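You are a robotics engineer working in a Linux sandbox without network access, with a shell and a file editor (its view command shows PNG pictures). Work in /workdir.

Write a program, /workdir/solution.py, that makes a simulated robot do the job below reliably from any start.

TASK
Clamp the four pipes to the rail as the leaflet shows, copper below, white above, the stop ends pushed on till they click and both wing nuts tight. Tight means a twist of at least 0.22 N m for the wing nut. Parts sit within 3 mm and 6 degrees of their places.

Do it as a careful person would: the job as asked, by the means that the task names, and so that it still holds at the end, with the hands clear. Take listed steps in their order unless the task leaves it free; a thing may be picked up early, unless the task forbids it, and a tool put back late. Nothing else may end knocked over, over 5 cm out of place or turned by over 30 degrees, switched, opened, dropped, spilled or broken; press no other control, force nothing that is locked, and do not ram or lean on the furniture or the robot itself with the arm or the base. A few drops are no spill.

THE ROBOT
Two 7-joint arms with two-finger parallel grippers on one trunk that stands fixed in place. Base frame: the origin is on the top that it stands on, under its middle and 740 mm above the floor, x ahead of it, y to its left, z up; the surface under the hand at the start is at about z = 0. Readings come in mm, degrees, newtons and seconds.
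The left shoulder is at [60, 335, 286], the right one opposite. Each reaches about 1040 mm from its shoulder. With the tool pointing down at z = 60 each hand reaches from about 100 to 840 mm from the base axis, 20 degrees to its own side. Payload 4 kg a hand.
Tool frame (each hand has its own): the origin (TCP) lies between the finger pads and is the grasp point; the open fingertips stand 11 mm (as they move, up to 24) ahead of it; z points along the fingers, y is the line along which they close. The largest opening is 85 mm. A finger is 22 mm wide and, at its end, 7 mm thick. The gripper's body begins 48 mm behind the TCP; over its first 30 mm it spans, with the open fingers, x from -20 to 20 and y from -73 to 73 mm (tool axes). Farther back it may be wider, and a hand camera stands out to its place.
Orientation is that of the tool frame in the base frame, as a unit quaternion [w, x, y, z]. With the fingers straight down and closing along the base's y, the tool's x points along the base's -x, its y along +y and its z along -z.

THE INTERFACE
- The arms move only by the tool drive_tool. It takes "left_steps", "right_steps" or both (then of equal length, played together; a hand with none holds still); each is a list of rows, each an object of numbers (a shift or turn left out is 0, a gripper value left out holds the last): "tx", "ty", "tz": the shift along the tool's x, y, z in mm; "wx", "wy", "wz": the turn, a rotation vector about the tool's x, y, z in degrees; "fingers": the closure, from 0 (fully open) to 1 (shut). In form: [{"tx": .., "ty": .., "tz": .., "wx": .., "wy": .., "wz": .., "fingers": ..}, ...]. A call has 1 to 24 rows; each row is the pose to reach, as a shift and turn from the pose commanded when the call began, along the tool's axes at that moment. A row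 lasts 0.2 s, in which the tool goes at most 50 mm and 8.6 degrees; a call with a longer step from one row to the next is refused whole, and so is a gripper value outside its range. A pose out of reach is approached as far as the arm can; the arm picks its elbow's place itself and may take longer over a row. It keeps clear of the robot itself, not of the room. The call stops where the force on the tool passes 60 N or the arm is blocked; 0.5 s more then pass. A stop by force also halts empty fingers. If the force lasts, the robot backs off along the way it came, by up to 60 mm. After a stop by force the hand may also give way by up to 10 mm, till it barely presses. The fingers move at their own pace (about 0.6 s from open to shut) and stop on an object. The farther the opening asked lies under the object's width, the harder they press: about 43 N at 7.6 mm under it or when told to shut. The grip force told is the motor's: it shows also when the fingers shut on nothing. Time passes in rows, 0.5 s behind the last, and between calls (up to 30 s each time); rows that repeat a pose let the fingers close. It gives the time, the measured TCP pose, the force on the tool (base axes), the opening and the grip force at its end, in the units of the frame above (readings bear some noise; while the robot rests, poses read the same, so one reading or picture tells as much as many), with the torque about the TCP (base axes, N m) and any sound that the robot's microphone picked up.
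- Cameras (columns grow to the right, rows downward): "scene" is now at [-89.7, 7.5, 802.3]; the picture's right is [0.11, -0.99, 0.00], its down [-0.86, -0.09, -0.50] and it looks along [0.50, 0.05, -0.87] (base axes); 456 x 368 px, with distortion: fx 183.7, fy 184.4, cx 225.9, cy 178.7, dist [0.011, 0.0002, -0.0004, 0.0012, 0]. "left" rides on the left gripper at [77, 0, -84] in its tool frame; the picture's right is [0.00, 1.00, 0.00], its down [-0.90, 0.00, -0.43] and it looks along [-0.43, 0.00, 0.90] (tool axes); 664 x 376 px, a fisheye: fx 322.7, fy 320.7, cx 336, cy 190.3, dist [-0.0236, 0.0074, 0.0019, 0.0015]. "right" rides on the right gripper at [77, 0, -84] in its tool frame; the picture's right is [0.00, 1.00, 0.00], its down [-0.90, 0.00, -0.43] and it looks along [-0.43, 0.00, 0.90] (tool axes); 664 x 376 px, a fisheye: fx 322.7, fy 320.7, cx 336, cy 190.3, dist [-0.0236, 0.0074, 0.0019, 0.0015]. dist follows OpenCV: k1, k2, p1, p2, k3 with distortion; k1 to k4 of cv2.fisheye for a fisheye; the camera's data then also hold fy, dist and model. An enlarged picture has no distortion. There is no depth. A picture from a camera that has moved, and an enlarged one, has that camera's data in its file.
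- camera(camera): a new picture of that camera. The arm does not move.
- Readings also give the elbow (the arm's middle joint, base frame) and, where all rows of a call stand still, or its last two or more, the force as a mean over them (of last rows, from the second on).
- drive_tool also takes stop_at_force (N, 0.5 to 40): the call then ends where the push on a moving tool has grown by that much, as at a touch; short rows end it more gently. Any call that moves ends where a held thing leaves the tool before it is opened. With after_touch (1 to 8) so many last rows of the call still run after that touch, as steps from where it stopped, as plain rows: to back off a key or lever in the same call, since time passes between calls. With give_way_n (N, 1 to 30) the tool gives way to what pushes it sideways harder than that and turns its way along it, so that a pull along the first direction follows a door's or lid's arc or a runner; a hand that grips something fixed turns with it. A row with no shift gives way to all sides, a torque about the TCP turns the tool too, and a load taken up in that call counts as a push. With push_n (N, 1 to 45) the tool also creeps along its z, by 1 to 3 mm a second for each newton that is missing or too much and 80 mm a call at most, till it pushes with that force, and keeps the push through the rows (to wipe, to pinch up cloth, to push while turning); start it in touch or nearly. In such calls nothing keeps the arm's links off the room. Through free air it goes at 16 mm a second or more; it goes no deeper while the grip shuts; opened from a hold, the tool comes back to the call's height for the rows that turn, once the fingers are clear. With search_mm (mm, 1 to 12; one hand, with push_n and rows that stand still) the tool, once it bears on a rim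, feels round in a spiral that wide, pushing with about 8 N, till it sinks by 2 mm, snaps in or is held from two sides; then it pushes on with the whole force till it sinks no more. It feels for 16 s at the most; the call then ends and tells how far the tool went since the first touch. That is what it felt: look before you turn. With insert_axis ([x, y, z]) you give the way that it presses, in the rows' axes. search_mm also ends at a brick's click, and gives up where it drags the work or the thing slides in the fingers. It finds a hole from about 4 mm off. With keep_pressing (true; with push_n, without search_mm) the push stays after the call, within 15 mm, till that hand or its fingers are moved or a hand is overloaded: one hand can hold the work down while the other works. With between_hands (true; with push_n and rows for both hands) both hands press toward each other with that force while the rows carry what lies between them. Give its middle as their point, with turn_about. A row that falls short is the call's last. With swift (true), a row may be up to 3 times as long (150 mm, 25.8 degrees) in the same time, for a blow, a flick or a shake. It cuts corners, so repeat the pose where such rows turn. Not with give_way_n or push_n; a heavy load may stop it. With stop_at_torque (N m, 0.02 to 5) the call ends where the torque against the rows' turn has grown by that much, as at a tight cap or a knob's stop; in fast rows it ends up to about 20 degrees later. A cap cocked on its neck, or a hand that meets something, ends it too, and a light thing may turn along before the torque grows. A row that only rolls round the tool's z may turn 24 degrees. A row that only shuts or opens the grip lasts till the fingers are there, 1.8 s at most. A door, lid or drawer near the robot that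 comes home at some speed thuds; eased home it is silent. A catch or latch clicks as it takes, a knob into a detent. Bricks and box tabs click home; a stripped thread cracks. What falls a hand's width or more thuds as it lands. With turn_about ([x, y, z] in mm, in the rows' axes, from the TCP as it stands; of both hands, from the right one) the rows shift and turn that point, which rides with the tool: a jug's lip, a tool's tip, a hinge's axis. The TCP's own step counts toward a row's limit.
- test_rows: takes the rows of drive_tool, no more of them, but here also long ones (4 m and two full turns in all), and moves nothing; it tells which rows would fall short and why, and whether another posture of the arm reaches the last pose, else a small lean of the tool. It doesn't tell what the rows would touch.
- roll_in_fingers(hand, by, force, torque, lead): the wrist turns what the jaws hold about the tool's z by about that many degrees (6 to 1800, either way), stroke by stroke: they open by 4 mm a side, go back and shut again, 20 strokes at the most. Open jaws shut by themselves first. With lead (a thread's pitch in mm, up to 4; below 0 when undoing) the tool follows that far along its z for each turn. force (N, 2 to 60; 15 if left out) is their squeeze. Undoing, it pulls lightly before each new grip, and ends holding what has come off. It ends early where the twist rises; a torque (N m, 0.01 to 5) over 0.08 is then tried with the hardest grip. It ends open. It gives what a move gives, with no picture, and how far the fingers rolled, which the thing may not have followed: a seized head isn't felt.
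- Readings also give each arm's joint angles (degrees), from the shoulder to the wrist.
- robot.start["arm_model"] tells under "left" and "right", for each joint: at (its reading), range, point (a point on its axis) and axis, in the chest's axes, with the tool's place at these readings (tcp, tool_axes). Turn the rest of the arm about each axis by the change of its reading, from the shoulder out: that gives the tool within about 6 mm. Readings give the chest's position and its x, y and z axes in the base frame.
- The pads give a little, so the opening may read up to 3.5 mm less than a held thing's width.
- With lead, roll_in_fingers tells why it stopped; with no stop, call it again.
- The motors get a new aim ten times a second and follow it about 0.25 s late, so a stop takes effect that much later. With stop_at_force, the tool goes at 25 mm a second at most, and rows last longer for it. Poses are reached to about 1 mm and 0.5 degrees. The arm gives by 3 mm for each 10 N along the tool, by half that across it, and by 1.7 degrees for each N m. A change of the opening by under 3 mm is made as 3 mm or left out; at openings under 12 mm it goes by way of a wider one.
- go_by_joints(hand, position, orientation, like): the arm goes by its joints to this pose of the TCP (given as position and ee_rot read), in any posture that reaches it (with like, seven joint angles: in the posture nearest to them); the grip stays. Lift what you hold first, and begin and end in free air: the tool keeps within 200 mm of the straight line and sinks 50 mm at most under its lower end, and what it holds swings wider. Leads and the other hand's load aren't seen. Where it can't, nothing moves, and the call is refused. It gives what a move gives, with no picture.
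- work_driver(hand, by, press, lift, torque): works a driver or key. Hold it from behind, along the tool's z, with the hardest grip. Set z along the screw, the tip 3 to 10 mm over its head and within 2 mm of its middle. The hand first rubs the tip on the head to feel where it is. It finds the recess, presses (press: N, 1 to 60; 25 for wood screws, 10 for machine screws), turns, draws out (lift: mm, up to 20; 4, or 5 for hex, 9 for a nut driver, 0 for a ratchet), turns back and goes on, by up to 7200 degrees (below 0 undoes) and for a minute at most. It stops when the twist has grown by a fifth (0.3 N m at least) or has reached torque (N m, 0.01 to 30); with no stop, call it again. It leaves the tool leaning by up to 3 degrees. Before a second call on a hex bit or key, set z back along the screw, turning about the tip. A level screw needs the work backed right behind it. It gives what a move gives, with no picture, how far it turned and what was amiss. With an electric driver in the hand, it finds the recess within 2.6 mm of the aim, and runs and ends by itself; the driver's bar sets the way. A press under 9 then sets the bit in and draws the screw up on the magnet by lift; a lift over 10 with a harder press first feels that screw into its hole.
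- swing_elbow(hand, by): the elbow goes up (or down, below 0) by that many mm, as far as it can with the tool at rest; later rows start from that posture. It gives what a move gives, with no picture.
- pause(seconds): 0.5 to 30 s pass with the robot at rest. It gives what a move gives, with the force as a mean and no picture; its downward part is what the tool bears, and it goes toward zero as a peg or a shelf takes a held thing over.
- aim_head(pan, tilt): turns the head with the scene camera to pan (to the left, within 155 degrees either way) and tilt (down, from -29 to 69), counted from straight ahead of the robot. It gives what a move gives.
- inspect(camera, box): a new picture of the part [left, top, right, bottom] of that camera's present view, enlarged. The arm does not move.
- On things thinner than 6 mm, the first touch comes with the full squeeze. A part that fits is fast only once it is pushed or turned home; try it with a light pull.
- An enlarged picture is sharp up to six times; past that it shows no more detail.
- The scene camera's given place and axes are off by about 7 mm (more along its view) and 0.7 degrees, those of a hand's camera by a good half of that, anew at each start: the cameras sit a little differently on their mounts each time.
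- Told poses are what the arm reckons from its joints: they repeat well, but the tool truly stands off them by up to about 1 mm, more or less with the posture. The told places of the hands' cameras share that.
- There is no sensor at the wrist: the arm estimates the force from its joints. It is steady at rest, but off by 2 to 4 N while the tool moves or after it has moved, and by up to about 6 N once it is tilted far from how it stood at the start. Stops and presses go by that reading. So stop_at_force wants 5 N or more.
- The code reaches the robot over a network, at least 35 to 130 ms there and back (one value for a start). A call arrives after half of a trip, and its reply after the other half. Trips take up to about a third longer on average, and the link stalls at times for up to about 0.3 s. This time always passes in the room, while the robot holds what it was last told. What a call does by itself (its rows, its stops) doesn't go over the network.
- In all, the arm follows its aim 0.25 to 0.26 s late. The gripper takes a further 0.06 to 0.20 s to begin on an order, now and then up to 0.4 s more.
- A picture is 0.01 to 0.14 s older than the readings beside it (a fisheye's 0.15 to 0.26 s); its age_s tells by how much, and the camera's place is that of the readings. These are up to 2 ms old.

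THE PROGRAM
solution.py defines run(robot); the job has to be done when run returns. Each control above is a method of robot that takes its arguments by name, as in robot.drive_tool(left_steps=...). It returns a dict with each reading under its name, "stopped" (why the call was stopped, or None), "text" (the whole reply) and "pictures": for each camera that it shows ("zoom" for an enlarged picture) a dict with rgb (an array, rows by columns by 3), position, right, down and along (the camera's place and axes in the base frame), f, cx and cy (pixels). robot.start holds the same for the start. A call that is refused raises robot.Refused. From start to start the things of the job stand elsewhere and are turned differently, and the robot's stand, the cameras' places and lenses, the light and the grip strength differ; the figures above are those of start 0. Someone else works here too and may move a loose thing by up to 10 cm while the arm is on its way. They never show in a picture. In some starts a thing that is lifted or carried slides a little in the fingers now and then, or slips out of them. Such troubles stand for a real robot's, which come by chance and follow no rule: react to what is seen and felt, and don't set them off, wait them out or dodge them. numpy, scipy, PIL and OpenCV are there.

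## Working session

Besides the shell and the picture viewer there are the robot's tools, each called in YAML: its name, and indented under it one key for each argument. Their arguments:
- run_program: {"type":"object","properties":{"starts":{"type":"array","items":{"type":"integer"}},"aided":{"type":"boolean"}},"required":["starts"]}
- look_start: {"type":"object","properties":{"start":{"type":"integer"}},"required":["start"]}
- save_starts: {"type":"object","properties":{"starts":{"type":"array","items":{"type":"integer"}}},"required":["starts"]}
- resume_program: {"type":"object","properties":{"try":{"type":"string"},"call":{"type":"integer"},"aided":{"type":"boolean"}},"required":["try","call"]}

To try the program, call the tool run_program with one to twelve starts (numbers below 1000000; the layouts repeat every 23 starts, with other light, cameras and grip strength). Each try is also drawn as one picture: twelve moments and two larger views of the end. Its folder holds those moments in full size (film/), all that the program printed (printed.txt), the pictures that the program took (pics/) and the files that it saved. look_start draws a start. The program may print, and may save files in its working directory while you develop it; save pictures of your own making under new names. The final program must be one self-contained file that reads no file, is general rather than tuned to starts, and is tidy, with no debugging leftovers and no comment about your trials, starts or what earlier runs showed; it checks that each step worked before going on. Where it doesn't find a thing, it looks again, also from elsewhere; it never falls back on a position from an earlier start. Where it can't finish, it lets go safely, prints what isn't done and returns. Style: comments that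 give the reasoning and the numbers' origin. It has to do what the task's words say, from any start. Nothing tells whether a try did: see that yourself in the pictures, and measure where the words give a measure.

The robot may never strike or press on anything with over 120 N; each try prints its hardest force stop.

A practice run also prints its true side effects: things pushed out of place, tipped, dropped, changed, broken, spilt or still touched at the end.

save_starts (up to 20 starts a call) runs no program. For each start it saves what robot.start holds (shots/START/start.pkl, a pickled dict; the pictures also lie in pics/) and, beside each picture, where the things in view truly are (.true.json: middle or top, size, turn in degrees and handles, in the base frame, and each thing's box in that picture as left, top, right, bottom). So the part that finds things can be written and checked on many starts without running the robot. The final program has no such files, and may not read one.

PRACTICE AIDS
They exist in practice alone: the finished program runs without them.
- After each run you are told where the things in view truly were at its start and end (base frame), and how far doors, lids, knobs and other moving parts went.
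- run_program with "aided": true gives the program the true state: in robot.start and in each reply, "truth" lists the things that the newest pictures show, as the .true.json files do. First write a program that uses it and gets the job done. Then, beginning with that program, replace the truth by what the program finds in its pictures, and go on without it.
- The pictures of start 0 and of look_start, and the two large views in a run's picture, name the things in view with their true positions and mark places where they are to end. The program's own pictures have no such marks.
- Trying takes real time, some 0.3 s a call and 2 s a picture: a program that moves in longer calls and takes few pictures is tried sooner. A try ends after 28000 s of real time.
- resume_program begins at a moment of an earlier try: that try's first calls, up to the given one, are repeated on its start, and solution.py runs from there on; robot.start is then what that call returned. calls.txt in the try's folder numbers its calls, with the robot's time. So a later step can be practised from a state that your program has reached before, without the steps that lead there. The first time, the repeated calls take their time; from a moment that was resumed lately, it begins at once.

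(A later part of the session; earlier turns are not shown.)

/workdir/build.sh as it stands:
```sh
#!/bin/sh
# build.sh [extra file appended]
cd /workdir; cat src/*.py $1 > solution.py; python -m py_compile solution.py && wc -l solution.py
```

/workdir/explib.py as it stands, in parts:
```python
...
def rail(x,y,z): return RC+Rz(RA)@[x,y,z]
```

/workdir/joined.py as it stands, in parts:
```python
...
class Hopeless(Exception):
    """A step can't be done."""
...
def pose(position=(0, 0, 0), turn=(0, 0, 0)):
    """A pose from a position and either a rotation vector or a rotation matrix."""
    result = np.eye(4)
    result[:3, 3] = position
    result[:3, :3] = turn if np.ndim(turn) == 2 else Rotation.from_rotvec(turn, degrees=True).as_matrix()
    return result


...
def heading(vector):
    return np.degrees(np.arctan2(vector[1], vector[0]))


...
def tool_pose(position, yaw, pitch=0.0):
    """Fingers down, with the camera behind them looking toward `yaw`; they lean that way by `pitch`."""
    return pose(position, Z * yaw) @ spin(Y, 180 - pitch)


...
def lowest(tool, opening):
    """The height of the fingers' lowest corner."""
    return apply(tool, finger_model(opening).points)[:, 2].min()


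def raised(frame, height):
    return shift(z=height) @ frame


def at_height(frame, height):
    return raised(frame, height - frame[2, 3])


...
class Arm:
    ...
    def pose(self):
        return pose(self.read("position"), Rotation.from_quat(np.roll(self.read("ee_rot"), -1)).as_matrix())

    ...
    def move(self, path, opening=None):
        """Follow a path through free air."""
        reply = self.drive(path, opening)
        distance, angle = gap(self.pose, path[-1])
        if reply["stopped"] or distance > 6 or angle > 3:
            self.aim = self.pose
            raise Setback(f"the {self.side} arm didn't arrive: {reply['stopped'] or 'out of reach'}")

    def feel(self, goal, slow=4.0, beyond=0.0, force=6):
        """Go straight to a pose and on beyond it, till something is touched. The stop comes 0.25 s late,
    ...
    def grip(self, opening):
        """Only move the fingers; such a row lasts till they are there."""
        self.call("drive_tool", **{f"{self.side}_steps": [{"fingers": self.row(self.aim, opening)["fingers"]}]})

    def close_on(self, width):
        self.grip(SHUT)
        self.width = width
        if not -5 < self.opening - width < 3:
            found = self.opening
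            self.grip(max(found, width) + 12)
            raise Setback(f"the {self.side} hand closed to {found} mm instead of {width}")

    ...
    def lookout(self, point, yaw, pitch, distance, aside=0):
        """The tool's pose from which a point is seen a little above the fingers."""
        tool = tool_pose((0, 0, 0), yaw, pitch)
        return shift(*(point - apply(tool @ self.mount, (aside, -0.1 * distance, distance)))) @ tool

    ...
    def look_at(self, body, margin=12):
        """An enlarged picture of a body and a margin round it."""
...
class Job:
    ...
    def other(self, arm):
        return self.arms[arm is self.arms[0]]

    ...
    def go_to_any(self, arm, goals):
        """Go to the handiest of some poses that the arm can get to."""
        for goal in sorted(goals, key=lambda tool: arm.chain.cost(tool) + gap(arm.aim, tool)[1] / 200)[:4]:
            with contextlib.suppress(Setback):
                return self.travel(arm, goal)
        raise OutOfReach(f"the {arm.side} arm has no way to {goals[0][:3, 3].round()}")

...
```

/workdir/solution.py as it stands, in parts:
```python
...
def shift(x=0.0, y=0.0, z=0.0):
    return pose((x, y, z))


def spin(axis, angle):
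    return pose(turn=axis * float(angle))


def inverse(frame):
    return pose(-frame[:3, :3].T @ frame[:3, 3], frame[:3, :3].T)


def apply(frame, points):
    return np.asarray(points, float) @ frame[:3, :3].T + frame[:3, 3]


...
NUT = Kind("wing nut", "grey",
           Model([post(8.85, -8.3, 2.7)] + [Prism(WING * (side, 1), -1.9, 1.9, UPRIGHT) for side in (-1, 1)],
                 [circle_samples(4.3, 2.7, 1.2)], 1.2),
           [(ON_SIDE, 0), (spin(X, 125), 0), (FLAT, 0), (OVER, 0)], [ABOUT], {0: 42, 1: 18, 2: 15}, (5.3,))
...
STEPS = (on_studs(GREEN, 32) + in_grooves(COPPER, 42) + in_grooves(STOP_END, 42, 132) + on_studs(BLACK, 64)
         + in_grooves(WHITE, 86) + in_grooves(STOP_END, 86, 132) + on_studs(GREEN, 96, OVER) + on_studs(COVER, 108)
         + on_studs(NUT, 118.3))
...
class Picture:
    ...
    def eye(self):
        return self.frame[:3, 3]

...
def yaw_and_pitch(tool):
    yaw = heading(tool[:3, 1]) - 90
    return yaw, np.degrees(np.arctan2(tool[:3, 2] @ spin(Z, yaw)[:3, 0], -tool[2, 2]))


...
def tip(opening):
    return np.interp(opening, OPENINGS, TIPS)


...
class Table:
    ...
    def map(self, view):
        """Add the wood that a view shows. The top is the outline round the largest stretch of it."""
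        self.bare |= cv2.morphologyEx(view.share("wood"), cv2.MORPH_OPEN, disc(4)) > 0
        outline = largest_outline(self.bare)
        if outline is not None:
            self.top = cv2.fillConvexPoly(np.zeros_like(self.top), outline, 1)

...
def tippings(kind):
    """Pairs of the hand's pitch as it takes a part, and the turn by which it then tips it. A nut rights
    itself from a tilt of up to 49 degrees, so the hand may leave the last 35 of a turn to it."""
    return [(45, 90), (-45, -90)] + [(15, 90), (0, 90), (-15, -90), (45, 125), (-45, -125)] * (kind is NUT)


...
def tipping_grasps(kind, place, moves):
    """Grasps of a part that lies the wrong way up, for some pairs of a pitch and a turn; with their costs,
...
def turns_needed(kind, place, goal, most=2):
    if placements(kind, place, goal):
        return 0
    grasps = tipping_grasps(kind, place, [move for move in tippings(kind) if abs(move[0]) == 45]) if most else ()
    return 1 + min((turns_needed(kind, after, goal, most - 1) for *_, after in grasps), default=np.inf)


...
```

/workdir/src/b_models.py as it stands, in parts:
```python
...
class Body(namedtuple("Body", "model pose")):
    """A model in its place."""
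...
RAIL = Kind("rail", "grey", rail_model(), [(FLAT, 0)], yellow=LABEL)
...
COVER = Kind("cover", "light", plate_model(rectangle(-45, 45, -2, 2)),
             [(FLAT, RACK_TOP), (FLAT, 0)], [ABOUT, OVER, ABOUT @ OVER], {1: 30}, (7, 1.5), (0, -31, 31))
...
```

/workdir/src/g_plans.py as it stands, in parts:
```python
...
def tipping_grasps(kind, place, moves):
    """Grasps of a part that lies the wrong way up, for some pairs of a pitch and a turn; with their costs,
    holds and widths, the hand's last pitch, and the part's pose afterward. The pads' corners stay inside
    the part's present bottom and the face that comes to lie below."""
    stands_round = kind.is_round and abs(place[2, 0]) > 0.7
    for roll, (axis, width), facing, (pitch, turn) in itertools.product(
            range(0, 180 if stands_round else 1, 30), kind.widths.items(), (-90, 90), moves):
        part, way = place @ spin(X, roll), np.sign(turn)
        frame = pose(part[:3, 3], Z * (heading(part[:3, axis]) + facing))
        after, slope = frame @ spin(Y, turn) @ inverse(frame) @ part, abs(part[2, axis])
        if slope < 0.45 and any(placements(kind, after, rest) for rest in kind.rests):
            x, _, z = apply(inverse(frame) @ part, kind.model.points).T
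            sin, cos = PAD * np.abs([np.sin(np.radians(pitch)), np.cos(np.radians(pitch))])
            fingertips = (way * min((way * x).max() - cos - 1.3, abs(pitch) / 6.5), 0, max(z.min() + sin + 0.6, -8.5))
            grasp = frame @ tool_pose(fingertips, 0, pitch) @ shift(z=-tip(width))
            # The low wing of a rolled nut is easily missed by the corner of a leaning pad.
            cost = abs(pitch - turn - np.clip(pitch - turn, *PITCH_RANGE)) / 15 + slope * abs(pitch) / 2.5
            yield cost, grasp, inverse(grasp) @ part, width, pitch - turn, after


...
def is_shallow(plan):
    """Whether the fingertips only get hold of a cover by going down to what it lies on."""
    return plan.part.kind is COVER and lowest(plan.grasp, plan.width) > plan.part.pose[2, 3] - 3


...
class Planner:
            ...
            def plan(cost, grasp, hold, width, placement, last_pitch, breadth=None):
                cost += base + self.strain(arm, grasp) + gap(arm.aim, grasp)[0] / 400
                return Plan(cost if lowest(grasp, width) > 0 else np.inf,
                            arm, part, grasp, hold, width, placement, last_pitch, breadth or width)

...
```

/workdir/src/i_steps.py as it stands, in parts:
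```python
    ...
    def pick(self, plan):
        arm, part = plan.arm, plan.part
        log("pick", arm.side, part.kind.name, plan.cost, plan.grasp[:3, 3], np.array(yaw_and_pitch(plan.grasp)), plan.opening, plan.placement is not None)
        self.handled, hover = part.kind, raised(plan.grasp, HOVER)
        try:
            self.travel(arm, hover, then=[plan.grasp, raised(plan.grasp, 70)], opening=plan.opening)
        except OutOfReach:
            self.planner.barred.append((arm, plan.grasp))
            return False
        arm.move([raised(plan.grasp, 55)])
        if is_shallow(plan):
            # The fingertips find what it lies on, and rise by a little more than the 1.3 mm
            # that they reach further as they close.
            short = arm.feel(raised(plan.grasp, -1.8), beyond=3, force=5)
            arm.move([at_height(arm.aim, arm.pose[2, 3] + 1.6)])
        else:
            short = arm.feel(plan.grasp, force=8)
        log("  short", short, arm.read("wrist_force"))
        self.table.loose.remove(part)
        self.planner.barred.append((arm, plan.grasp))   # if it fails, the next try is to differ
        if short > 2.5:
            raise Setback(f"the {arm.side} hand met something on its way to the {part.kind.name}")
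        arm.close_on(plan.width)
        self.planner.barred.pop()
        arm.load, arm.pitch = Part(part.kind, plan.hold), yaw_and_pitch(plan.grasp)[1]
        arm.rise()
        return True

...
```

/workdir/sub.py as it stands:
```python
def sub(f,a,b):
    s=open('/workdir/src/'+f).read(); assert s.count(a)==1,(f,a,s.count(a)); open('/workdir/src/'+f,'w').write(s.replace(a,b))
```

```bash
cd /workdir && sed -n 251,545p src/i_steps.py
```

```text
        arm.move([raised(grasp, 40)])
        if arm.feel(grasp, force=8) > 2.5:
            raise Setback(f"the {arm.side} hand met something on its way to the {kind.name}")
        arm.close_on(width)

    def hold(self, pipe, alone):
        """Grip a pipe in the clamps. 30 mm off its middle and leaning by 8 degrees, the hand is
        clear of both the nearer stud and the hand at the stop end."""
        grasp = self.holder.rail @ pipe.pose @ tool_pose((-30, 0, 0), 0, 8) @ shift(z=PIPE_RADIUS - 1.5 - tip(22))
        self.regrip(self.holder, grasp, pipe.kind, alone)

    def release(self, pipe, grasp):
        """Slide a held pipe along its grooves to its place, and let go."""
        self.holder.move([shift(*-pipe.pose[0, 3] * self.holder.rail[:3, 0]) @ grasp] * 2)
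        pipe.pose[0, 3] = 0
        self.holder.leave(32)

    def pipe_for(self, goal):
        return next(part for part in self.table.fitted if part.kind.model is PIPE_MODEL
                    and np.allclose(part.pose[1:3, 3], goal[1:3, 3]))

    def push_on(self, plan):
        """Bring a stop end's mouth over its pipe, which the other hand holds, and push it home."""
        arm, pipe = plan.arm, self.pipe_for(plan.placement)
        # Its mouth begins 5 mm before the pipe's end, and it goes on by 22 mm.
        place = arm.rail @ shift(pipe.pose[0, 3] + 27) @ plan.placement
        self.bring(plan, place)
        self.hold(pipe, alone=False)
        for nudge in NUDGES:
            self.check_load(arm)
            start = shift(*arm.rail[:3, 1:3] @ nudge) @ place @ inverse(arm.load.pose)
            if gap(arm.aim, start)[0] > 40:
                arm.move([raised(start, 40)])
                if arm.feel(start, force=8) > 2:
                    raise Setback("something is in the stop end's way")
            arm.move([start])
            short = arm.feel(shift(*-11 * arm.rail[:3, 0]) @ start, slow=11)
            log("  mouth", nudge, short, arm.read("wrist_force"))
            if short < 3:
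                return self.push_home(pipe)
            arm.move([start])
        raise Setback("the stop end doesn't go over the pipe")

    def push_home(self, pipe):
        """Push till the click; push fits take up to 45 N. The arms give by about 5 mm and a degree
        for 10 N, so each step also makes up for what they have given."""
        arm, holder, way = self.pusher, self.holder, -self.pusher.rail[:3, 0]
        # A wrist joint bears 9 N m, or 30 N at the fingers. With the elbow aside, two of them share the load.
        arm.swing_elbow(-70)
        goals, grasp, arm.load = {hand: hand.pose for hand in self.arms}, holder.aim, None
        for _ in range(24):
            goals[arm] = shift(*way * (way @ (arm.pose - goals[arm])[:3, 3] + 4)) @ goals[arm]
            reply = self.drive_both({hand: blend(hand.pose, goal, 0.75) @ inverse(hand.pose) @ hand.aim
                                     for hand, goal in goals.items()})
            push, clicked = -way @ arm.read("wrist_force"), "snap" in str(reply.get("heard"))
            log("  push", way @ (arm.pose - holder.pose)[:3, 3], push, way @ holder.read("wrist_force"), twist(inverse(goals[arm]) @ arm.pose), twist(inverse(goals[holder]) @ holder.pose), reply.get("heard"), reply["stopped"])
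            if clicked or push > 50 or reply["stopped"] or arm.opening < 20:
                break
        self.drive_both({hand: hand.pose for hand in self.arms})
        arm.leave(38)
        self.release(pipe, grasp)
        if not clicked:
            raise Setback("the stop end didn't click")

    def drive_both(self, goals):
        reply = self.arms[0].call("drive_tool", **{f"{arm.side}_steps": [arm.row(goal)] * 2 for arm, goal in goals.items()})
        for arm, goal in goals.items():
            arm.aim = arm.pose if reply["stopped"] else goal
        return reply

    def turn(self, arm, axis, angle, lead=0.0, step=22.0, **options):
        """Turn the hand clockwise about an upright axis, following a thread. Returns the angle turned."""
        turned, about = 0.0, shift(*axis)
        for size in np.diff(np.linspace(0, angle, int(abs(angle) / min(170, 22 * step)) + 2)):
            def after(part):
                return shift(z=-lead * part / 360) @ about @ spin(Z, -part) @ inverse(about) @ arm.aim

            rows = [arm.row(after(part)) for part in np.linspace(0, size, int(abs(size) / step) + 2)[1:]]
            reply = arm.call("drive_tool", **{f"{arm.side}_steps": rows + rows[-1:]}, **options)
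            size -= wrap(heading(arm.pose[:3, 0]) - heading(after(size)[:3, 0])) if reply["stopped"] else 0
            arm.aim, turned = after(size), turned + size
            if reply["stopped"]:
                break
        arm.mind_load()
        return turned

    def screw_on(self, plan):
        """Start a wing nut on its stud, and then turn it down."""
        arm, place = plan.arm, self.place_of(plan)
        seated = self.bring(plan, place)[2, 3]
        meeting = seated + self.under_studs(arm, place)     # the hand's height as the nut meets the stud
        for nudge in NUDGES[:7]:
            axis = place[:2, 3] + nudge
            arm.move([shift(*(axis - (arm.aim @ arm.load.pose)[:2, 3])) @ at_height(arm.aim, meeting + 8)])
            self.turn(arm, axis, arm.roll - 330)
            short = arm.feel(at_height(arm.aim, meeting), slow=5, beyond=4, force=5)
            arm.drive([at_height(arm.aim, arm.pose[2, 3] - 1.2)])
            log("  touch", nudge, short, arm.pose[2, 3], arm.read("wrist_force"))
            self.turn(arm, axis, 300, LEAD)
            # A nut that has taken the thread holds the hand back from rising.
            height = arm.pose[2, 3]
            arm.drive([at_height(arm.aim, height + 3)])
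            log("  pull", height, arm.pose[2, 3], arm.read("wrist_force"), arm.read("moment"))
            if arm.pose[2, 3] < height + 1.3:
                arm.load = None
                arm.drive([at_height(arm.aim, height)])
                return self.tighten(arm, axis, seated + short + 0.5)    # the stud's tip enters by 0.5 mm
        raise Setback("the wing nut doesn't take the thread")

    def tighten(self, arm, axis, seated):
        """Turn a nut in strokes of half a turn till it is tight; the hand is then at the height `seated`."""
        idle = [0]      # what the twist reads while the nut runs free
        while arm.aim[2, 3] > seated - 2:
            if arm.roll < 168:
                arm.grip(56)    # the wings span 42 mm
                self.turn(arm, axis, -180)
                arm.close_on(NUT.widths[1])
            stroke, near = min(arm.roll - 12, 180), arm.aim[2, 3] < seated + 2
            stroke -= self.turn(arm, axis, stroke, LEAD, 9 if near else 22, stop_at_torque=0.5)
            log("  stroke", stroke, arm.roll, arm.pose[2, 3] - seated, arm.aim[2, 3] - seated, arm.opening, arm.read("wrist_force"), arm.read("moment"))
            twists = [arm.read("moment")[2]]
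            idle += twists if stroke < 1 and arm.aim[2, 3] > seated + 0.7 else []
            while stroke > 1:
                stroke -= self.turn(arm, axis, min(4, stroke), LEAD)
                twists.append(arm.read("moment")[2])
                log("    ", stroke, arm.read("moment"), np.mean(idle))
                if np.mean(twists[-2:]) - np.mean(idle) > TIGHT:
                    if arm.aim[2, 3] > seated + 2.5:
                        raise Setback("the wing nut is stuck above its seat")
                    return arm.leave(56)
        raise Setback("the wing nut doesn't get tight")

    # ---- checking and mending

    def review(self, kind, goal):
        """See how a part sits on the rail, measured in one picture with the rail itself, and add it to the
        fitted parts if it is there. From above, heights are hard to see; they are felt as a part is put on."""
        arm = self.nearest
        self.go_to_any(arm, [arm.lookout(apply(arm.rail, (0, 0, 40)), heading(arm.rail[:3, 0]) + turn, pitch, 300)
                             for turn in (-90, 90) for pitch in (0, -15)])
        picture = arm.look_at(Body(RAIL.model, arm.rail), 60)
        rail = Fit(picture, RAIL.model, arm.rail, arm.rail, [1.5, 1.5, 0.5, FIXED, FIXED, 0.3],
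                   self.table.assembly(arm.rail)[1:] + [arm.fingers, Body(kind.model, arm.rail @ goal)]).pose

        def measure(part):
            places, screens = [rail @ part.pose], self.table.assembly(rail, part) + [arm.fingers]
            if part.kind is NUT:    # it may stand at any height and turn of its thread
                places = [places[0] @ spin(Z, yaw) for yaw in range(0, 180, 15)]
                slack, trials = [0.7, 0.7, 6, FIXED, FIXED, 10], grid([0], [0], range(0, 9, 2), [0], [0], span(6, 3))
            elif part.kind.is_round:
                slack, trials = [15, 1, FIXED, FIXED, FIXED, 0.3], grid(span(30, 1), [0], [0], [0], [0], [0])
            else:
                slack, trials = [1, 1, 0.3, 0.3, 0.3, 10], grid([0], [0], [0], [0], [0], span(20, 2))
            fit = max((Fit(picture, part.kind.model, place, pose(place[:3, 3], rail[:3, :3]), slack, screens, trials)
                       for place in places), key=lambda fit: fit.support)
            # The part below may have much the same outline, but not the same colour.
            colours = sort_colours(picture, picture.project(apply(fit.pose, part.kind.model.core))[None])
            log("review", part.kind.name, fit.support, colours[part.kind.colours[0]].mean(), fit.change, fit=fit)
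            if fit.support < (0.3 if part.kind is NUT else 0.4) or colours[part.kind.colours[0]].mean() < 0.4:
                return False
            seen = inverse(rail) @ fit.pose
            part.pose = shift(seen[0, 3] - part.pose[0, 3]) @ part.pose if part.kind.is_round else seen
            return True

        part = Part(kind, goal)
        if measure(part):
            self.table.fitted.append(part)
        if kind is STOP_END:
            measure(self.pipe_for(goal))
        return part if part in self.table.fitted else None

    def in_place(self, part, goal):
        """Within half of what the task allows. A bare pipe is centred anyway after its stop end is on."""
        if part.kind.is_round:
            return abs(self.pipe_for(goal).pose[0, 3]) < (1.5 if part.kind is STOP_END else 5)
        return gap(part.pose, goal)[1] < 3

    def straighten(self, part, goal):
        """Slide a pipe to the middle. A clamp or a cover turns on its stud as the fingers close on it."""
        if part.kind.is_round:
            self.hold(self.pipe_for(goal), alone=True)
            return self.release(self.pipe_for(goal), self.holder.aim)
        self.table.fitted.remove(part)
        arm = self.nearest
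        self.regrip(arm, self.grasp_on_rail(arm, part.kind, goal), part.kind, margin=20)
        arm.leave(part.kind.widths[1] + 10)

    def grasp_on_rail(self, arm, kind, place):
        grasps = [(cost, raised(level(arm.rail @ place) @ relative, 1)) for cost, relative, suits in plain_grasps(kind) if suits]
        return min(grasps, key=lambda pair: pair[0] + self.planner.strain(arm, pair[1])
                   + room(pair[1], kind.widths[1], self.table.assembly(arm.rail), (12,))[0])[1]

    def fasten(self, part, goal):
        """Go on with a nut or a stop end that is on, but not yet fast."""
        self.table.fitted.remove(part)
        arm = self.nearest if part.kind is NUT else self.pusher
        grasp = self.grasp_on_rail(arm, part.kind, part.pose)
        if part.kind is NUT:
            self.regrip(arm, grasp, NUT, margin=38)
            self.tighten(arm, (arm.rail @ goal)[:2, 3], grasp[2, 3] + goal[2, 3] - part.pose[2, 3])
        else:
            self.travel(arm, raised(grasp, HOVER), then=[grasp], opening=38)
            self.hold(self.pipe_for(goal), alone=False)
            self.regrip(arm, grasp, STOP_END, alone=False)
            self.push_home(self.pipe_for(goal))

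    def let_go(self):
        """After a setback, free the hands and lift them. A load is set down on a free spot,
        or failing that on whatever is below it."""
        for arm in sorted(self.arms, key=lambda arm: arm.load is not None):
            with contextlib.suppress(Setback):
                if not arm.load:
                    arm.grip(min(max(arm.opening, arm.width) + 10, WIDE_OPEN))
                arm.drive([raised(arm.aim, np.clip(HOVER + 90 - arm.aim[2, 3], 0, HOVER + 20))])
                if arm.load:
                    self.set_down(arm, arm.pitch)
            with contextlib.suppress(Setback):
                if arm.load:
                    arm.feel(at_height(arm.aim, 20))
                    arm.leave(arm.width + 10)

    def regroup(self):
        """After a setback, see what has become of the place where it happened."""
        arm = min(self.arms, key=lambda arm: arm.aim[2, 3])
        spot = self.mishaps[self.handled] = arm.aim[:3, 3]
        self.let_go()
        self.look_about(arm, spot)

    def fit(self, kind, goal):
        """Carry out one step, and go on trying till it is seen to be done."""
        part, fast = None, False
        for _ in range(10):
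            try:
                if part is None:
                    fast = kind not in (STOP_END, NUT)
                    self.clear_workspace()
                    plan = self.fetch(kind, goal, [self.pusher] if kind is STOP_END else self.arms)
                    {STOP_END: self.push_on, NUT: self.screw_on, COPPER: self.lay, WHITE: self.lay}.get(kind, self.thread)(plan)
                elif fast:
                    self.straighten(part, goal)
                else:
                    self.fasten(part, goal)
                fast = True
                if kind is NUT:     # grey on a grey cover, it is better felt than seen
                    return self.table.fitted.append(Part(kind, goal))
            except Setback as setback:
                print(f"Setback: {setback}.")
                log("SETBACK", setback)
                self.regroup()
            self.table.fitted = [other for other in self.table.fitted if other is not part]
            part = self.review(kind, goal)
            if part is None:
                self.recover(self.handled or kind)
            elif fast and self.in_place(part, goal):
                return
        raise Hopeless(f"the {kind.name} couldn't be fitted")

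    @property
    def nearest(self):
        return min(self.arms, key=lambda arm: gap(arm.aim, self.table.rail)[0])

    @property
    def pusher(self):
        """The arm toward which the rail's arrow points."""
        return max(self.arms, key=lambda arm: arm.chain.shoulder @ self.table.rail[:3, 0])

    @property
    def holder(self):
        return self.other(self.pusher)


LEAD = 1.25     # of the studs' M8 thread
TIGHT = 0.46    # N m; the 0.22 that is asked, and 2.5 times the noise in a mean of two readings
# Where to try next if a part misses its stud or pipe; the holes leave about a millimetre of play.
NUDGES = [np.zeros(2)] + [radius * np.array([np.cos(angle), np.sin(angle)])
                          for radius, count in ((1.3, 6), (2.6, 12)) for angle in np.arange(count) * 2 * np.pi / count]


def run(robot):
    job, done = Job(robot), 0
    try:
        job.survey()
        for kind, goal in STEPS:
            job.fit(kind, goal)
            done += 1
    except (Setback, Hopeless, robot.Refused) as reason:
        print(f"Giving up: {reason}. Not fitted: {', '.join(kind.name for kind, _ in STEPS[done:])}.")
        job.let_go()
    for arm in job.arms:
        with contextlib.suppress(Setback):
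            job.park(arm)
```

```bash
cd /workdir && grep -n "NUT" src/b_models.py; sed -n '/^def nut_model/,/^$/p' src/b_models.py; grep -n -B6 -A3 "closed to 0" runs/040_start6/printed.txt | cut -c1-200 | head -90
```

```text
273:NUT = Kind("wing nut", "grey",
277:SMALL = (STOP_END, NUT)
292:         + on_studs(NUT, 118.3))
14-[119 182s] examine wing nut 0.92 [ 0.18  0.06  0.61 -0.04  0.12 -0.24]
15-[124 190s] TRIAL A -18 41 41 -17.79 0.96
16-[130 196s] examine wing nut 0.49 [ -1.5    3.52 -18.    55.44  76.99 -56.47]
17-[142 218s] stray wing nut [((0.76), (0.46)), ((0.76), (0.46)), ((0.76), (0.46)), ((0.76), (0.46)), ((0.76), (0.45))]
18-[142 218s] pick left wing nut 0.9 [446.65 169.85  22.86] [-225.42    0.  ] 62 False
19-[146 232s]   short 0.14 [1.4 0.7 0.5]
20:[148 236s] SETBACK the left hand closed to 0 mm instead of 42
21-[155 242s] move it inf
22-[158 248s] examine wing nut 0.93 [ 0.97  0.01 -1.09  0.03 -2.18  1.69]
23-[158 248s] pick left wing nut 16.15 [321.78  50.18  23.18] [12.57  0.  ] 50 False
--
73-[367 591s] in hand wing nut 0.98 [-0.    0.13 -0.02  0.    2.25 -0.  ] 42
74-[369 597s]   short -0.1 [ 1.9 -0.6  1.3]
75-[374 601s] examine wing nut 0.84 [-0.13  0.15  7.58 33.51 -0.21  0.07]
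76-[379 616s] examine wing nut 0.89 [-0.6  -0.63 -0.91 -0.   -0.01  0.  ]
77-[379 616s] pick right wing nut 9.71 [510.67  -6.92  24.19] [-90.22 -45.  ] 62 False
78-[384 625s]   short -0.19 [-1.2 -1.2 -2.1]
79:[386 628s] SETBACK the right hand closed to 0 mm instead of 42
80-[396 638s] examine wing nut 0.87 [-3.31 -0.08 -0.88 34.59 13.62 -2.54]
81-[400 645s] examine wing nut 0.86 [-0.34 -0.13 -0.18 -0.   -0.61  0.43]
82-[400 645s] pick right wing nut 8.11 [515.56  10.92  24.19] [-264.91   45.  ] 62 False
83-[404 651s]   short -0.39 [-1.6 -1.8 -2.2]
84:[406 654s] SETBACK the right hand closed to 0 mm instead of 42
85-[422 671s] stray wing nut [((0.8), (0.47)), ((0.8), (0.47)), ((0.8), (0.47)), ((0.8), (0.47)), ((0.8), (0.47))]
86-[426 682s] pick right wing nut 1.03 [514.67  42.29  23.26] [-259.97    0.  ] 62 False
87-[430 694s]   short -0.06 [-1.3 -0.6  0.2]
--
89-[436 703s] in hand wing nut 0.97 [ 0.13 -0.39 -0.18  0.    0.12 -0.  ] 42
90-[438 708s]   short 0.05 [-1.7 -1.8 -2.5]
91-[443 712s] examine wing nut 0.86 [-0.43  0.19  8.42 33.36 -0.4   0.13]
92-[446 721s] examine wing nut 0.86 [ 0.47 -0.9  -1.28 -0.   -0.05  0.04]
93-[446 721s] pick right wing nut 8.11 [513.12  -5.74  24.19] [-240.48   45.  ] 62 False
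94-[450 728s]   short 0.01 [-0.5 -1.9 -1.2]
95:[452 730s] SETBACK the right hand closed to 0 mm instead of 42
96-[462 739s] examine wing nut 0.85 [-0.47 -0.48 -0.68 -0.   -1.77  1.24]
97-[462 739s] pick right wing nut 8.11 [495.43  15.73  24.19] [-258.43   45.  ] 62 False
98-[466 746s]   short -0.39 [-0.7 -3.9 -1. ]
99:[468 749s] SETBACK the right hand closed to 0 mm instead of 42
100-[478 761s] examine wing nut 0.94 [ -1.6   -1.07  -3.37 -57.7  100.61 106.65]
101-[481 765s] examine wing nut 0.96 [ 0.27  0.91 -0.    0.   -0.    0.16]
102-[481 765s] pick right wing nut 6.77 [383.85 207.83  24.19] [-223.7   45. ] 62 False
```

```bash
cd /workdir && sed -n 150,294p src/b_models.py
```

```text
        for solid in self.solids:
            back = inverse(solid.frame)
            origins = apply(back, points)
            rays = apply(back, eye) - origins
            rays[np.abs(rays) < 1e-9] = 1e-9
            # The bounds are drawn in a little, so that a solid doesn't hide its own edges.
            bounds = np.stack([solid.low + 0.15 - origins, solid.high - 0.15 - origins]) / rays
            enter = np.maximum(bounds.min(0).max(1), 0.6 / np.linalg.norm(rays, axis=1))
            leave = np.minimum(bounds.max(0).min(1), 1)
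            hit = np.flatnonzero((enter < leave) & ~hidden)
            if len(hit):
                shares = enter[hit, None] + (leave - enter)[hit, None] * np.linspace(0.02, 0.98, 16)
                hidden[hit] = solid.contains(origins[hit, None] + shares[..., None] * rays[hit, None]).any(1)
        return hidden


class Body(namedtuple("Body", "model pose")):
    """A model in its place."""

    @property
    def points(self):
        return apply(self.pose, np.vstack(self.model.skins))


AMPLE = 30.0    # a clearance beyond this is not told apart from it


def clearance(points, bodies):
    """The least distance from the points to the bodies."""
    least = AMPLE
    for model, place in bodies:
        near = points[np.linalg.norm(points - place[:3, 3], axis=1) < model.radius + AMPLE]
        if len(near):
            least = min(least, *[solid.distance(apply(inverse(place @ solid.frame), near)).min()
                                 for solid in model.solids])
    return least


# ------------------------------------------------------------------------------- parts

# Sizes were measured in calibrated close-ups. A part's frame lies in its middle, with x along its
# length and z up. The rail's frame has x along its arrow and lies on the table under the plate's
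# middle; the leaflet's view from above centres the pipes on it.
STUD_X, STUD_TOP, CHANNEL_Z = 85.0, 118.0, 22.0
PIPE_Y, PIPE_RADIUS, PIPE_END = 25.0, 11.0, 140.0
UPRIGHT = spin(X, 90)       # for an outline that is drawn in x and z
ALONG_X = spin(Y, 90)       # for a round body about x
LABEL = np.array([(x, y, 6.0) for x, y in rectangle(5, 55, -67, -37)])
WING = np.array([(7.5, -7), (11.6, -6.3), (20.6, 3), (20.5, 11.2), (14, 12.7), (7.2, 2.7)])


def grooved_side(height):
    """One long side of a clamp's outline, with a half-round groove for each pipe."""
    angles = np.radians(np.linspace(0, 180, 9))
    grooves = [(x + PIPE_RADIUS * np.cos(a), height - PIPE_RADIUS * np.sin(a))
               for x in (PIPE_Y, -PIPE_Y) for a in angles]
    return np.array([(47, height)] + grooves + [(-47, height)])


def plate_model(outline):
    """A clamp or a cover: 30 mm wide, with a hole for the stud."""
    prism = Prism(outline, -15, 15, UPRIGHT)
    return Model([prism], [circle_samples(4.6, z, 1.2) for z in (prism.low[1], prism.high[1])])


def rail_model():
    lip = np.array([(19, 6), (19, 26.3), (17.3, 26.3), (15.8, CHANNEL_Z)])
    solids = [block(-125, 125, -70, 70, 0, 6)]
    for x in (-STUD_X, STUD_X):
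        solids.append(Prism(np.r_[lip, lip[::-1] * (-1, 1)], -60, 60, shift(x) @ UPRIGHT))
        solids.append(Lathe([(CHANNEL_Z, 4), (STUD_TOP - 1, 4), (STUD_TOP, 3.1)], shift(x)))
    return Model(solids, [line_samples(a, b, 1.5) for a, b in zip(LABEL, np.roll(LABEL, 1, 0))], 3.0)


class Kind:
    """What is known of one sort of thing.

    rests: the ways in which it can lie, as pairs of a turn and the height of what it lies on.
    twins: the turns that leave it looking the same.
    widths: its width along each of its axes on which the fingers may close.
    dips: how far below its middle the fingertips may reach when it is gripped to be fitted.
    offsets: where along it it may be gripped for that.
    yellow: the corners of a yellow patch, which tells its ends apart.
    """

    def __init__(self, name, colour, model, rests, twins=(), widths=None, dips=(0,), offsets=(0,),
                 yellow=None, is_round=False):
        self.name, self.model, self.twins = name, model, [np.eye(4), *twins]
        self.colours = (colour,) if yellow is None else (colour, "yellow")
        self.rests = [shift(z=floor - apply(turn, model.points)[:, 2].min()) @ turn for turn, floor in rests]
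        self.widths, self.dips, self.offsets, self.yellow, self.is_round = widths, dips, offsets, yellow, is_round


FLAT, ON_SIDE, ON_END = np.eye(4), spin(X, 90), spin(Y, 90)
OVER, ABOUT = spin(X, 180), spin(Z, 180)
RACK_TOP = 14.0     # the wooden rack under the pipes and the batten under the covers
# A pipe's long sides tell little of its height or of where it ends, so its rings get the more points.
PIPE_MODEL = Model([Lathe([(-PIPE_END, 12.6), (-126, 12.6), (-124, 13.3), (-110.5, 13.3)], ALONG_X),
                    post(PIPE_RADIUS, -110.5, PIPE_END, ALONG_X)],
                   [moved_samples(ALONG_X, circle_samples(radius, x, 1.0))
                    for x, radius in ((-PIPE_END, 12.6), (-110.5, 13.3), (118, PIPE_RADIUS), (PIPE_END, PIPE_RADIUS))], 5.0)

RAIL = Kind("rail", "grey", rail_model(), [(FLAT, 0)], yellow=LABEL)
GREEN = Kind("green clamp half", "green", plate_model(np.r_[grooved_side(10), [(-47, -10), (47, -10)]]),
             [(FLAT, 0), (OVER, 0), (ON_SIDE, 0), (ON_END, 0)], [ABOUT], {1: 30, 2: 20}, (3,), (0, -33, 33))
BLACK = Kind("black clamp", "dark", plate_model(np.r_[grooved_side(22), -grooved_side(22)]),
             [(FLAT, 0), (ON_SIDE, 0), (ON_END, 0)], [ABOUT, OVER, ABOUT @ OVER], {1: 30, 2: 44}, (0,),
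             (0, -33, 33))
# A cover is 4 mm thick. Beside the batten the fingers can reach past it, which holds it more surely.
COVER = Kind("cover", "light", plate_model(rectangle(-45, 45, -2, 2)),
             [(FLAT, RACK_TOP), (FLAT, 0)], [ABOUT, OVER, ABOUT @ OVER], {1: 30}, (7, 1.5), (0, -31, 31))
COPPER, WHITE = (
    Kind(name, colour, PIPE_MODEL, [(FLAT, RACK_TOP - 2.3), (spin(Y, 0.55), 0)], [], {1: 22}, (11,), (0, 15, -15, 30, -30),
         yellow=PIPE_MODEL.corners[0], is_round=True)
    for name, colour in (("copper pipe", "copper"), ("white pipe", "light")))
# A stop end's marks are its mouth, the two edges of its blue ring and a groove near its closed end.
STOP_END = Kind("stop end", "drab",
                Model([Lathe([(-14, 15), (11, 15), (14, 12)], ALONG_X)],
                      [moved_samples(ALONG_X, circle_samples(radius, x, 1.5))
                       for x, radius in ((-14, 12.7), (-12.5, 15), (-10, 15), (8, 15))], 1.5),
                [(spin(Y, -90), 0), (FLAT, 0), (ON_END, 0)], [OVER], {0: 28, 1: 30}, (11,), is_round=True)
# A nut's middle is that of a grip along its axis, in which one finger lies between the wings and
# gets 11 to 17 mm from the other. Its second rest is on the boss's rim and both wing tips.
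NUT = Kind("wing nut", "grey",
           Model([post(8.85, -8.3, 2.7)] + [Prism(WING * (side, 1), -1.9, 1.9, UPRIGHT) for side in (-1, 1)],
                 [circle_samples(4.3, 2.7, 1.2)], 1.2),
           [(ON_SIDE, 0), (spin(X, 125), 0), (FLAT, 0), (OVER, 0)], [ABOUT], {0: 42, 1: 18, 2: 15}, (5.3,))
SMALL = (STOP_END, NUT)


def on_studs(kind, height, turn=FLAT):
    return [(kind, shift(x, 0, height) @ spin(Z, 90) @ turn) for x in (-STUD_X, STUD_X)]


def in_grooves(kind, height, x=0.0):
    return [(kind, shift(x, y, height)) for y in (-PIPE_Y, PIPE_Y)]


# The leaflet's order, with each part's goal in the rail's frame. The heights are those of the parts
# stacked on the channels' floor; a stop end goes 22 mm onto its pipe.
STEPS = (on_studs(GREEN, 32) + in_grooves(COPPER, 42) + in_grooves(STOP_END, 42, 132) + on_studs(BLACK, 64)
         + in_grooves(WHITE, 86) + in_grooves(STOP_END, 86, 132) + on_studs(GREEN, 96, OVER) + on_studs(COVER, 108)
         + on_studs(NUT, 118.3))
```

```bash
cd /workdir && ./build.sh x_log.py && cat > nutg.py <<'E'
import numpy as np, cv2
from solution import *
import solution as S
np.set_printoptions(precision=1,suppress=True)
goal=STEPS[-1][1]
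ims=[]
for name,rest in (('side',NUT.rests[0]),('roll',shift(z=8.9-NUT.rests[0][2,3])@spin(Y,19)@NUT.rests[0]@np.eye(4)),('125',NUT.rests[1]),('over',NUT.rests[3])):
    rest=shift(z=-apply(rest,NUT.model.points)[:,2].min())@rest
    for cost,grasp,hold,width,lp,after in tipping_grasps(NUT,rest,tippings(NUT)):
        if turns_needed(NUT,after,goal,1)>=turns_needed(NUT,rest,goal): continue
        yaw,pitch=yaw_and_pitch(grasp)
        fr=inverse(spin(Z,yaw))
        im=np.full((300,300,3),255,np.uint8)
        def px(p): p=apply(fr,p); return np.c_[150+p[:,0]*6,270-p[:,2]*6].astype(int)
        for p in px(apply(rest,NUT.model.points)): cv2.circle(im,tuple(map(int,p)),1,(0,0,0),-1)
        ext=[p for p in NUT.model.points if abs(p[0])>20.3]
        for p in px(apply(rest,ext)): cv2.circle(im,tuple(map(int,p)),2,(0,0,255),-1)
        e=tip(width); cv2.polylines(im,[px(apply(grasp,[(-11,0,e),(11,0,e),(11,0,e-38),(-11,0,e-38)]))],True,(255,0,0),1)
        cv2.line(im,(0,270),(300,270),(0,150,0))
        cv2.putText(im,f"{name} p{pitch:.0f} lp{lp:.0f} w{width} c{cost:.1f}",(5,15),0,.5,(0,0,0))
        ims.append(im)
print(len(ims))
while len(ims)%6: ims.append(np.full((300,300,3),255,np.uint8))
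cv2.imwrite('nutg.png',np.vstack([np.hstack(ims[i:i+6]) for i in range(0,len(ims),6)]))
E
python nutg.py
```

```text
2302 solution.py
22
```

View /workdir/nutg.png

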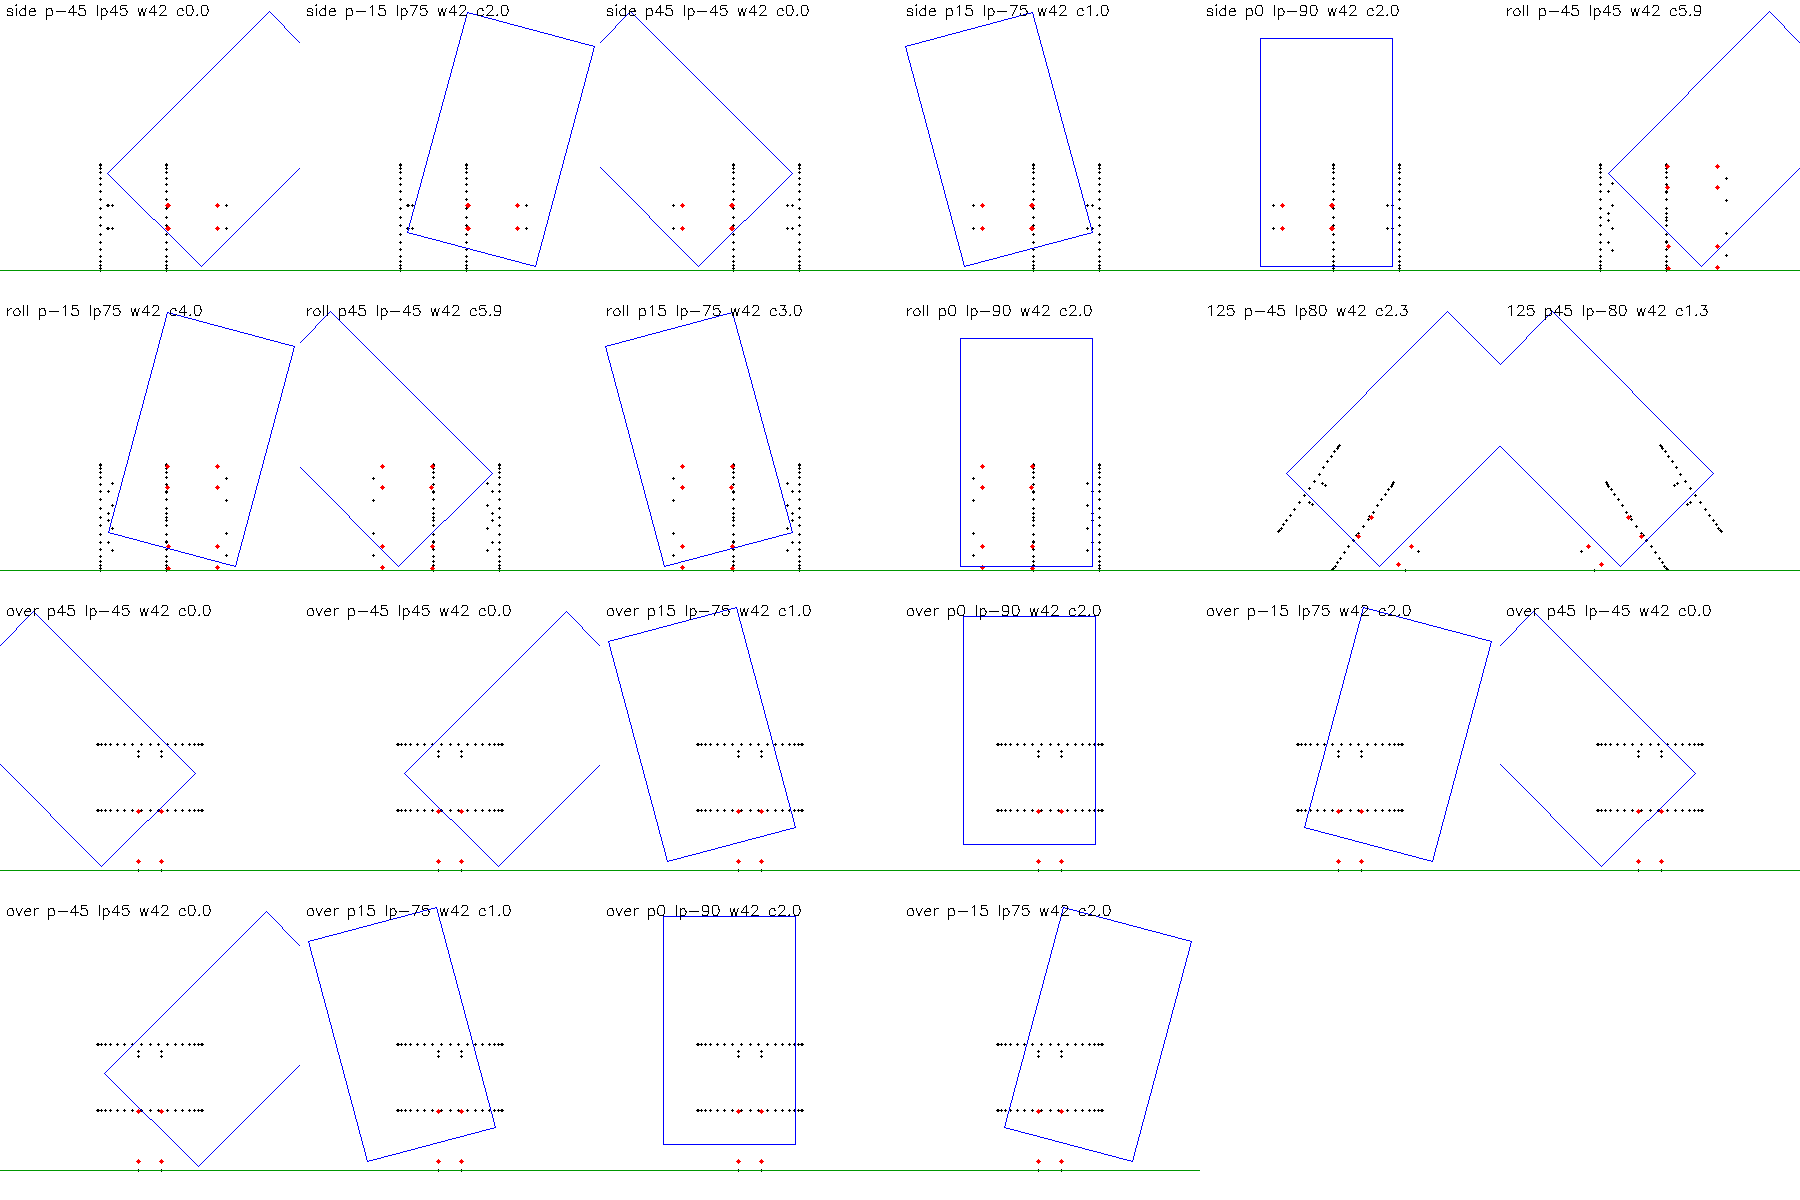

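```bash
cd /workdir && cp -r src src_040 && cat > ed1.py <<'E'
from sub import sub
sub('g_plans.py','''            x, _, z = apply(inverse(frame) @ part, kind.model.points).T
''','''            x, _, z = apply(inverse(frame) @ part, kind.model.points).T
            contact = apply(inverse(frame) @ part, WING_EDGE * (kind is NUT and axis == 0))[0]
''')
sub('g_plans.py','''            fingertips = (way * min((way * x).max() - cos - 1.3, abs(pitch) / 6.5), 0, max(z.min() + sin + 0.6, -8.5))
            grasp = frame @ tool_pose(fingertips, 0, pitch) @ shift(z=-tip(width))
''','''            ahead = way * min((way * x).max() - cos - 1.3, way * contact + abs(pitch) / 6.5)
            grasp = frame @ tool_pose((ahead, 0, max(z.min() + sin + 0.6, -8.5)), 0, pitch) @ shift(z=-tip(width))
''')
sub('b_models.py','''(14, 12.7), (7.2, 2.7)])
''','''(14, 12.7), (7.2, 2.7)])
WING_EDGE = 6 * Z           # between the wings' outer edges, which are all that the pads touch of them
''')
sub('g_plans.py','''    """Whether the fingertips only get hold of a cover by going down to what it lies on."""
    return plan.part.kind is COVER and lowest(plan.grasp, plan.width) > plan.part.pose[2, 3] - 3
''','''    """Whether the fingertips have to go right down to what the part lies on: for a cover, which is
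    thin, and for a nut's wings, one of which may lie on the table."""
    height = lowest(plan.grasp, plan.width)
    if plan.part.kind is NUT:
        return plan.width == NUT.widths[0] and height < 1.5
    return plan.part.kind is COVER and height > plan.part.pose[2, 3] - 3
''')
sub('i_steps.py','''            # The fingertips find what it lies on, and rise by a little more than the 1.3 mm
            # that they reach further as they close.
            short = arm.feel(raised(plan.grasp, -1.8), beyond=3, force=5)
            arm.move([at_height(arm.aim, arm.pose[2, 3] + 1.6)])
''','''            # The fingertips find what it lies on, and rise by a little more than they sink as they close.
            sinking = lowest(plan.grasp, plan.opening) - lowest(plan.grasp, plan.width)
            short = arm.feel(raised(plan.grasp, -sinking - 0.5), beyond=3, force=5)
            arm.move([at_height(arm.aim, arm.pose[2, 3] + sinking + 0.3)])
''')
sub('i_steps.py','''        arm.close_on(plan.width)
        self.planner.barred.pop()
''','''        if part.kind is NUT:    # fingers that snap shut may flick it away
            arm.grip(plan.width - 3)
        arm.close_on(plan.width)
        self.planner.barred.pop()
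''')
sub('i_steps.py','''        arm = self.nearest
        self.go_to_any(arm, [arm.lookout(apply(arm.rail, (0, 0, 40)), heading(arm.rail[:3, 0]) + turn, pitch, 300)
                             for turn in (-90, 90) for pitch in (0, -15)])
        picture = arm.look_at(Body(RAIL.model, arm.rail), 60)
''','''        arm = self.overlook()
        picture = arm.look_at(Body(RAIL.model, arm.rail), 60)
''')
sub('i_steps.py','''    def review(self, kind, goal):
''','''    def overlook(self):
        """Bring either hand to where its camera sees the whole rail, and return its arm."""
        for arm in (self.nearest, self.other(self.nearest)):
            point, yaw = apply(arm.rail, (0, 0, 40)), heading(arm.rail[:3, 0])
            with contextlib.suppress(OutOfReach):
                self.go_to_any(arm, [arm.lookout(point, yaw + turn, pitch, 300) for turn in (-90, 90) for pitch in (0, -15)])
                return arm
        raise Hopeless("neither hand can get over the rail")

    def review(self, kind, goal):
''')
E
python ed1.py && ./build.sh x_log.py && python nutg.py; cat fault.py x_fault.py
```

```text
2317 solution.py
22
# fault.py seed nutstart... : build the drop test
import sys,pickle,numpy as np,subprocess
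m={tuple(float(x) for x in np.round(pickle.load(open(f'/workdir/shots/{i}/start.pkl','rb'))['pictures']['scene']['position'],0)):'nut' for i in sys.argv[2:]}
subprocess.run(['/workdir/build.sh','x_log.py'])
open('/workdir/solution.py','a').write(open('/workdir/x_fault.py').read().replace('__MODES__',repr(m)).replace('__SEED__',sys.argv[1]))

# practice only: drop parts on purpose
MODES=__MODES__
LIMIT=3600
def debug(robot):
    key=tuple(np.round(robot.start['pictures']['scene']['position'],0)); mode=MODES.get(key,'full'); rng=np.random.default_rng(int(abs(sum(key))*7)+__SEED__)
    robot=Counted(robot); JOB[0]=job=Job(robot); job.survey(); log('MODE',mode)
    for a in job.arms: log('cal',twist(a.correction),twist(a.rail))
    def drop(arm,why):
        name=arm.load.kind.name; arm.load=None; log('INJECT',why,name,arm.aim[:3,3]); arm.grip(min(arm.width+25,85)); arm.drive([raised(arm.aim,25)])
        raise Setback(f'injected {why} of {name}')
    if mode=='nut':
        for n in range(40):
            if job.arms[0].readings['time_s']>2100: break
            try:
                plan=job.fetch(NUT,STEPS[17][1],job.arms); arm=plan.arm; log('GOT',n)
                cost,spot=job.table.free_spots(arm.aim[:2,3])[0]
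                job.go_to_any(arm,[tool_pose([*spot,140],yaw,pitch)@spin(X,roll) for yaw in rng.uniform(0,360,6) for pitch,roll in [(rng.choice([-55,-50,40]),rng.uniform(-25,25))]])
                arm.move([at_height(arm.aim,rng.uniform(50,75))]); drop(arm,'drop')
            except Setback as e:
                log('SETBACK',e); job.regroup(); job.recover(NUT)
        return
    row=[0]; rise,travel=Arm.rise,Job.travel
    def newrise(arm):
        if arm.load and row[0]<2 and rng.random()<0.4:
            row[0]+=1; arm.drive([raised(arm.aim,rng.uniform(15,45))]); drop(arm,'lift')
        if arm.load: row[0]=0
        rise(arm)
    def newtravel(self,arm,goal,*a,**k):
        if arm.load and not arm.load.kind.is_round and rng.random()<0.10:
            self.park(self.other(arm)); path=self.route(arm,goal,(),arm.opening); arm.move(path[:max(1,int(len(path)*rng.uniform(.4,1)))]); drop(arm,'transit')
        travel(self,arm,goal,*a,**k)
    Arm.rise,Job.travel=newrise,newtravel
    for i,(kind,goal) in enumerate(STEPS):
        save(job,i)
        try: job.fit(kind,goal)
        except (Setback,Hopeless) as e: traceback.print_exc(limit=-3); print('SETBACK',e); return
    log('DONE')
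```

```bash
cd /workdir && grep -h "stray wing nut" -A4 runs/040_*/printed.txt | cut -c1-170 | head -60
```

```text
[749 992s] stray wing nut []
[752 999s] examine wing nut 0.88 [-0.51  0.15  1.64 -0.11 -0.37  1.21]
[759 1009s] TRIAL C 17 41 41 19.21 0.94
[765 1015s] examine wing nut 0.89 [-0.22  0.07 -0.6  -0.04 -0.14 -0.64]
[767 1019s]   touch 0.42 0.31
--
[142 218s] stray wing nut [((0.76), (0.46)), ((0.76), (0.46)), ((0.76), (0.46)), ((0.76), (0.46)), ((0.76), (0.45))]
[142 218s] pick left wing nut 0.9 [446.65 169.85  22.86] [-225.42    0.  ] 62 False
[146 232s]   short 0.14 [1.4 0.7 0.5]
[148 236s] SETBACK the left hand closed to 0 mm instead of 42
[155 242s] move it inf
--
[276 441s] stray wing nut [((0.77), (0.64)), ((0.76), (0.64)), ((0.76), (0.62)), ((0.75), (0.64)), ((0.74), (0.64))]
[276 441s] pick left wing nut 0.71 [517.12 -43.81  23.2 ] [-251.08    0.  ] 62 False
[281 459s]   short -0.3 [ 1.1 -0.2  0.2]
[283 462s] set down 8.11 [510.    0.    8.9] [ 90.   -31.51]
[286 467s] in hand wing nut 0.87 [ 0.11  0.18 -0.85 -0.    3.32  0.  ] 42
--
[357 567s] stray wing nut [((0.79), (0.53)), ((0.79), (0.53)), ((0.79), (0.53)), ((0.79), (0.53)), ((0.79), (0.53))]
[357 567s] pick left wing nut 0.6 [527.61  40.02  23.31] [67.83  0.  ] 62 False
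[362 584s]   short 0.29 [1.  0.5 0.2]
[364 587s] set down 8.11 [510.     0.     8.89] [90.   29.51]
[367 591s] in hand wing nut 0.98 [-0.    0.13 -0.02  0.    2.25 -0.  ] 42
--
[422 671s] stray wing nut [((0.8), (0.47)), ((0.8), (0.47)), ((0.8), (0.47)), ((0.8), (0.47)), ((0.8), (0.47))]
[426 682s] pick right wing nut 1.03 [514.67  42.29  23.26] [-259.97    0.  ] 62 False
[430 694s]   short -0.06 [-1.3 -0.6  0.2]
[432 697s] set down 8.1 [510.     0.     8.89] [-240.     30.36]
[436 703s] in hand wing nut 0.97 [ 0.13 -0.39 -0.18  0.    0.12 -0.  ] 42
```

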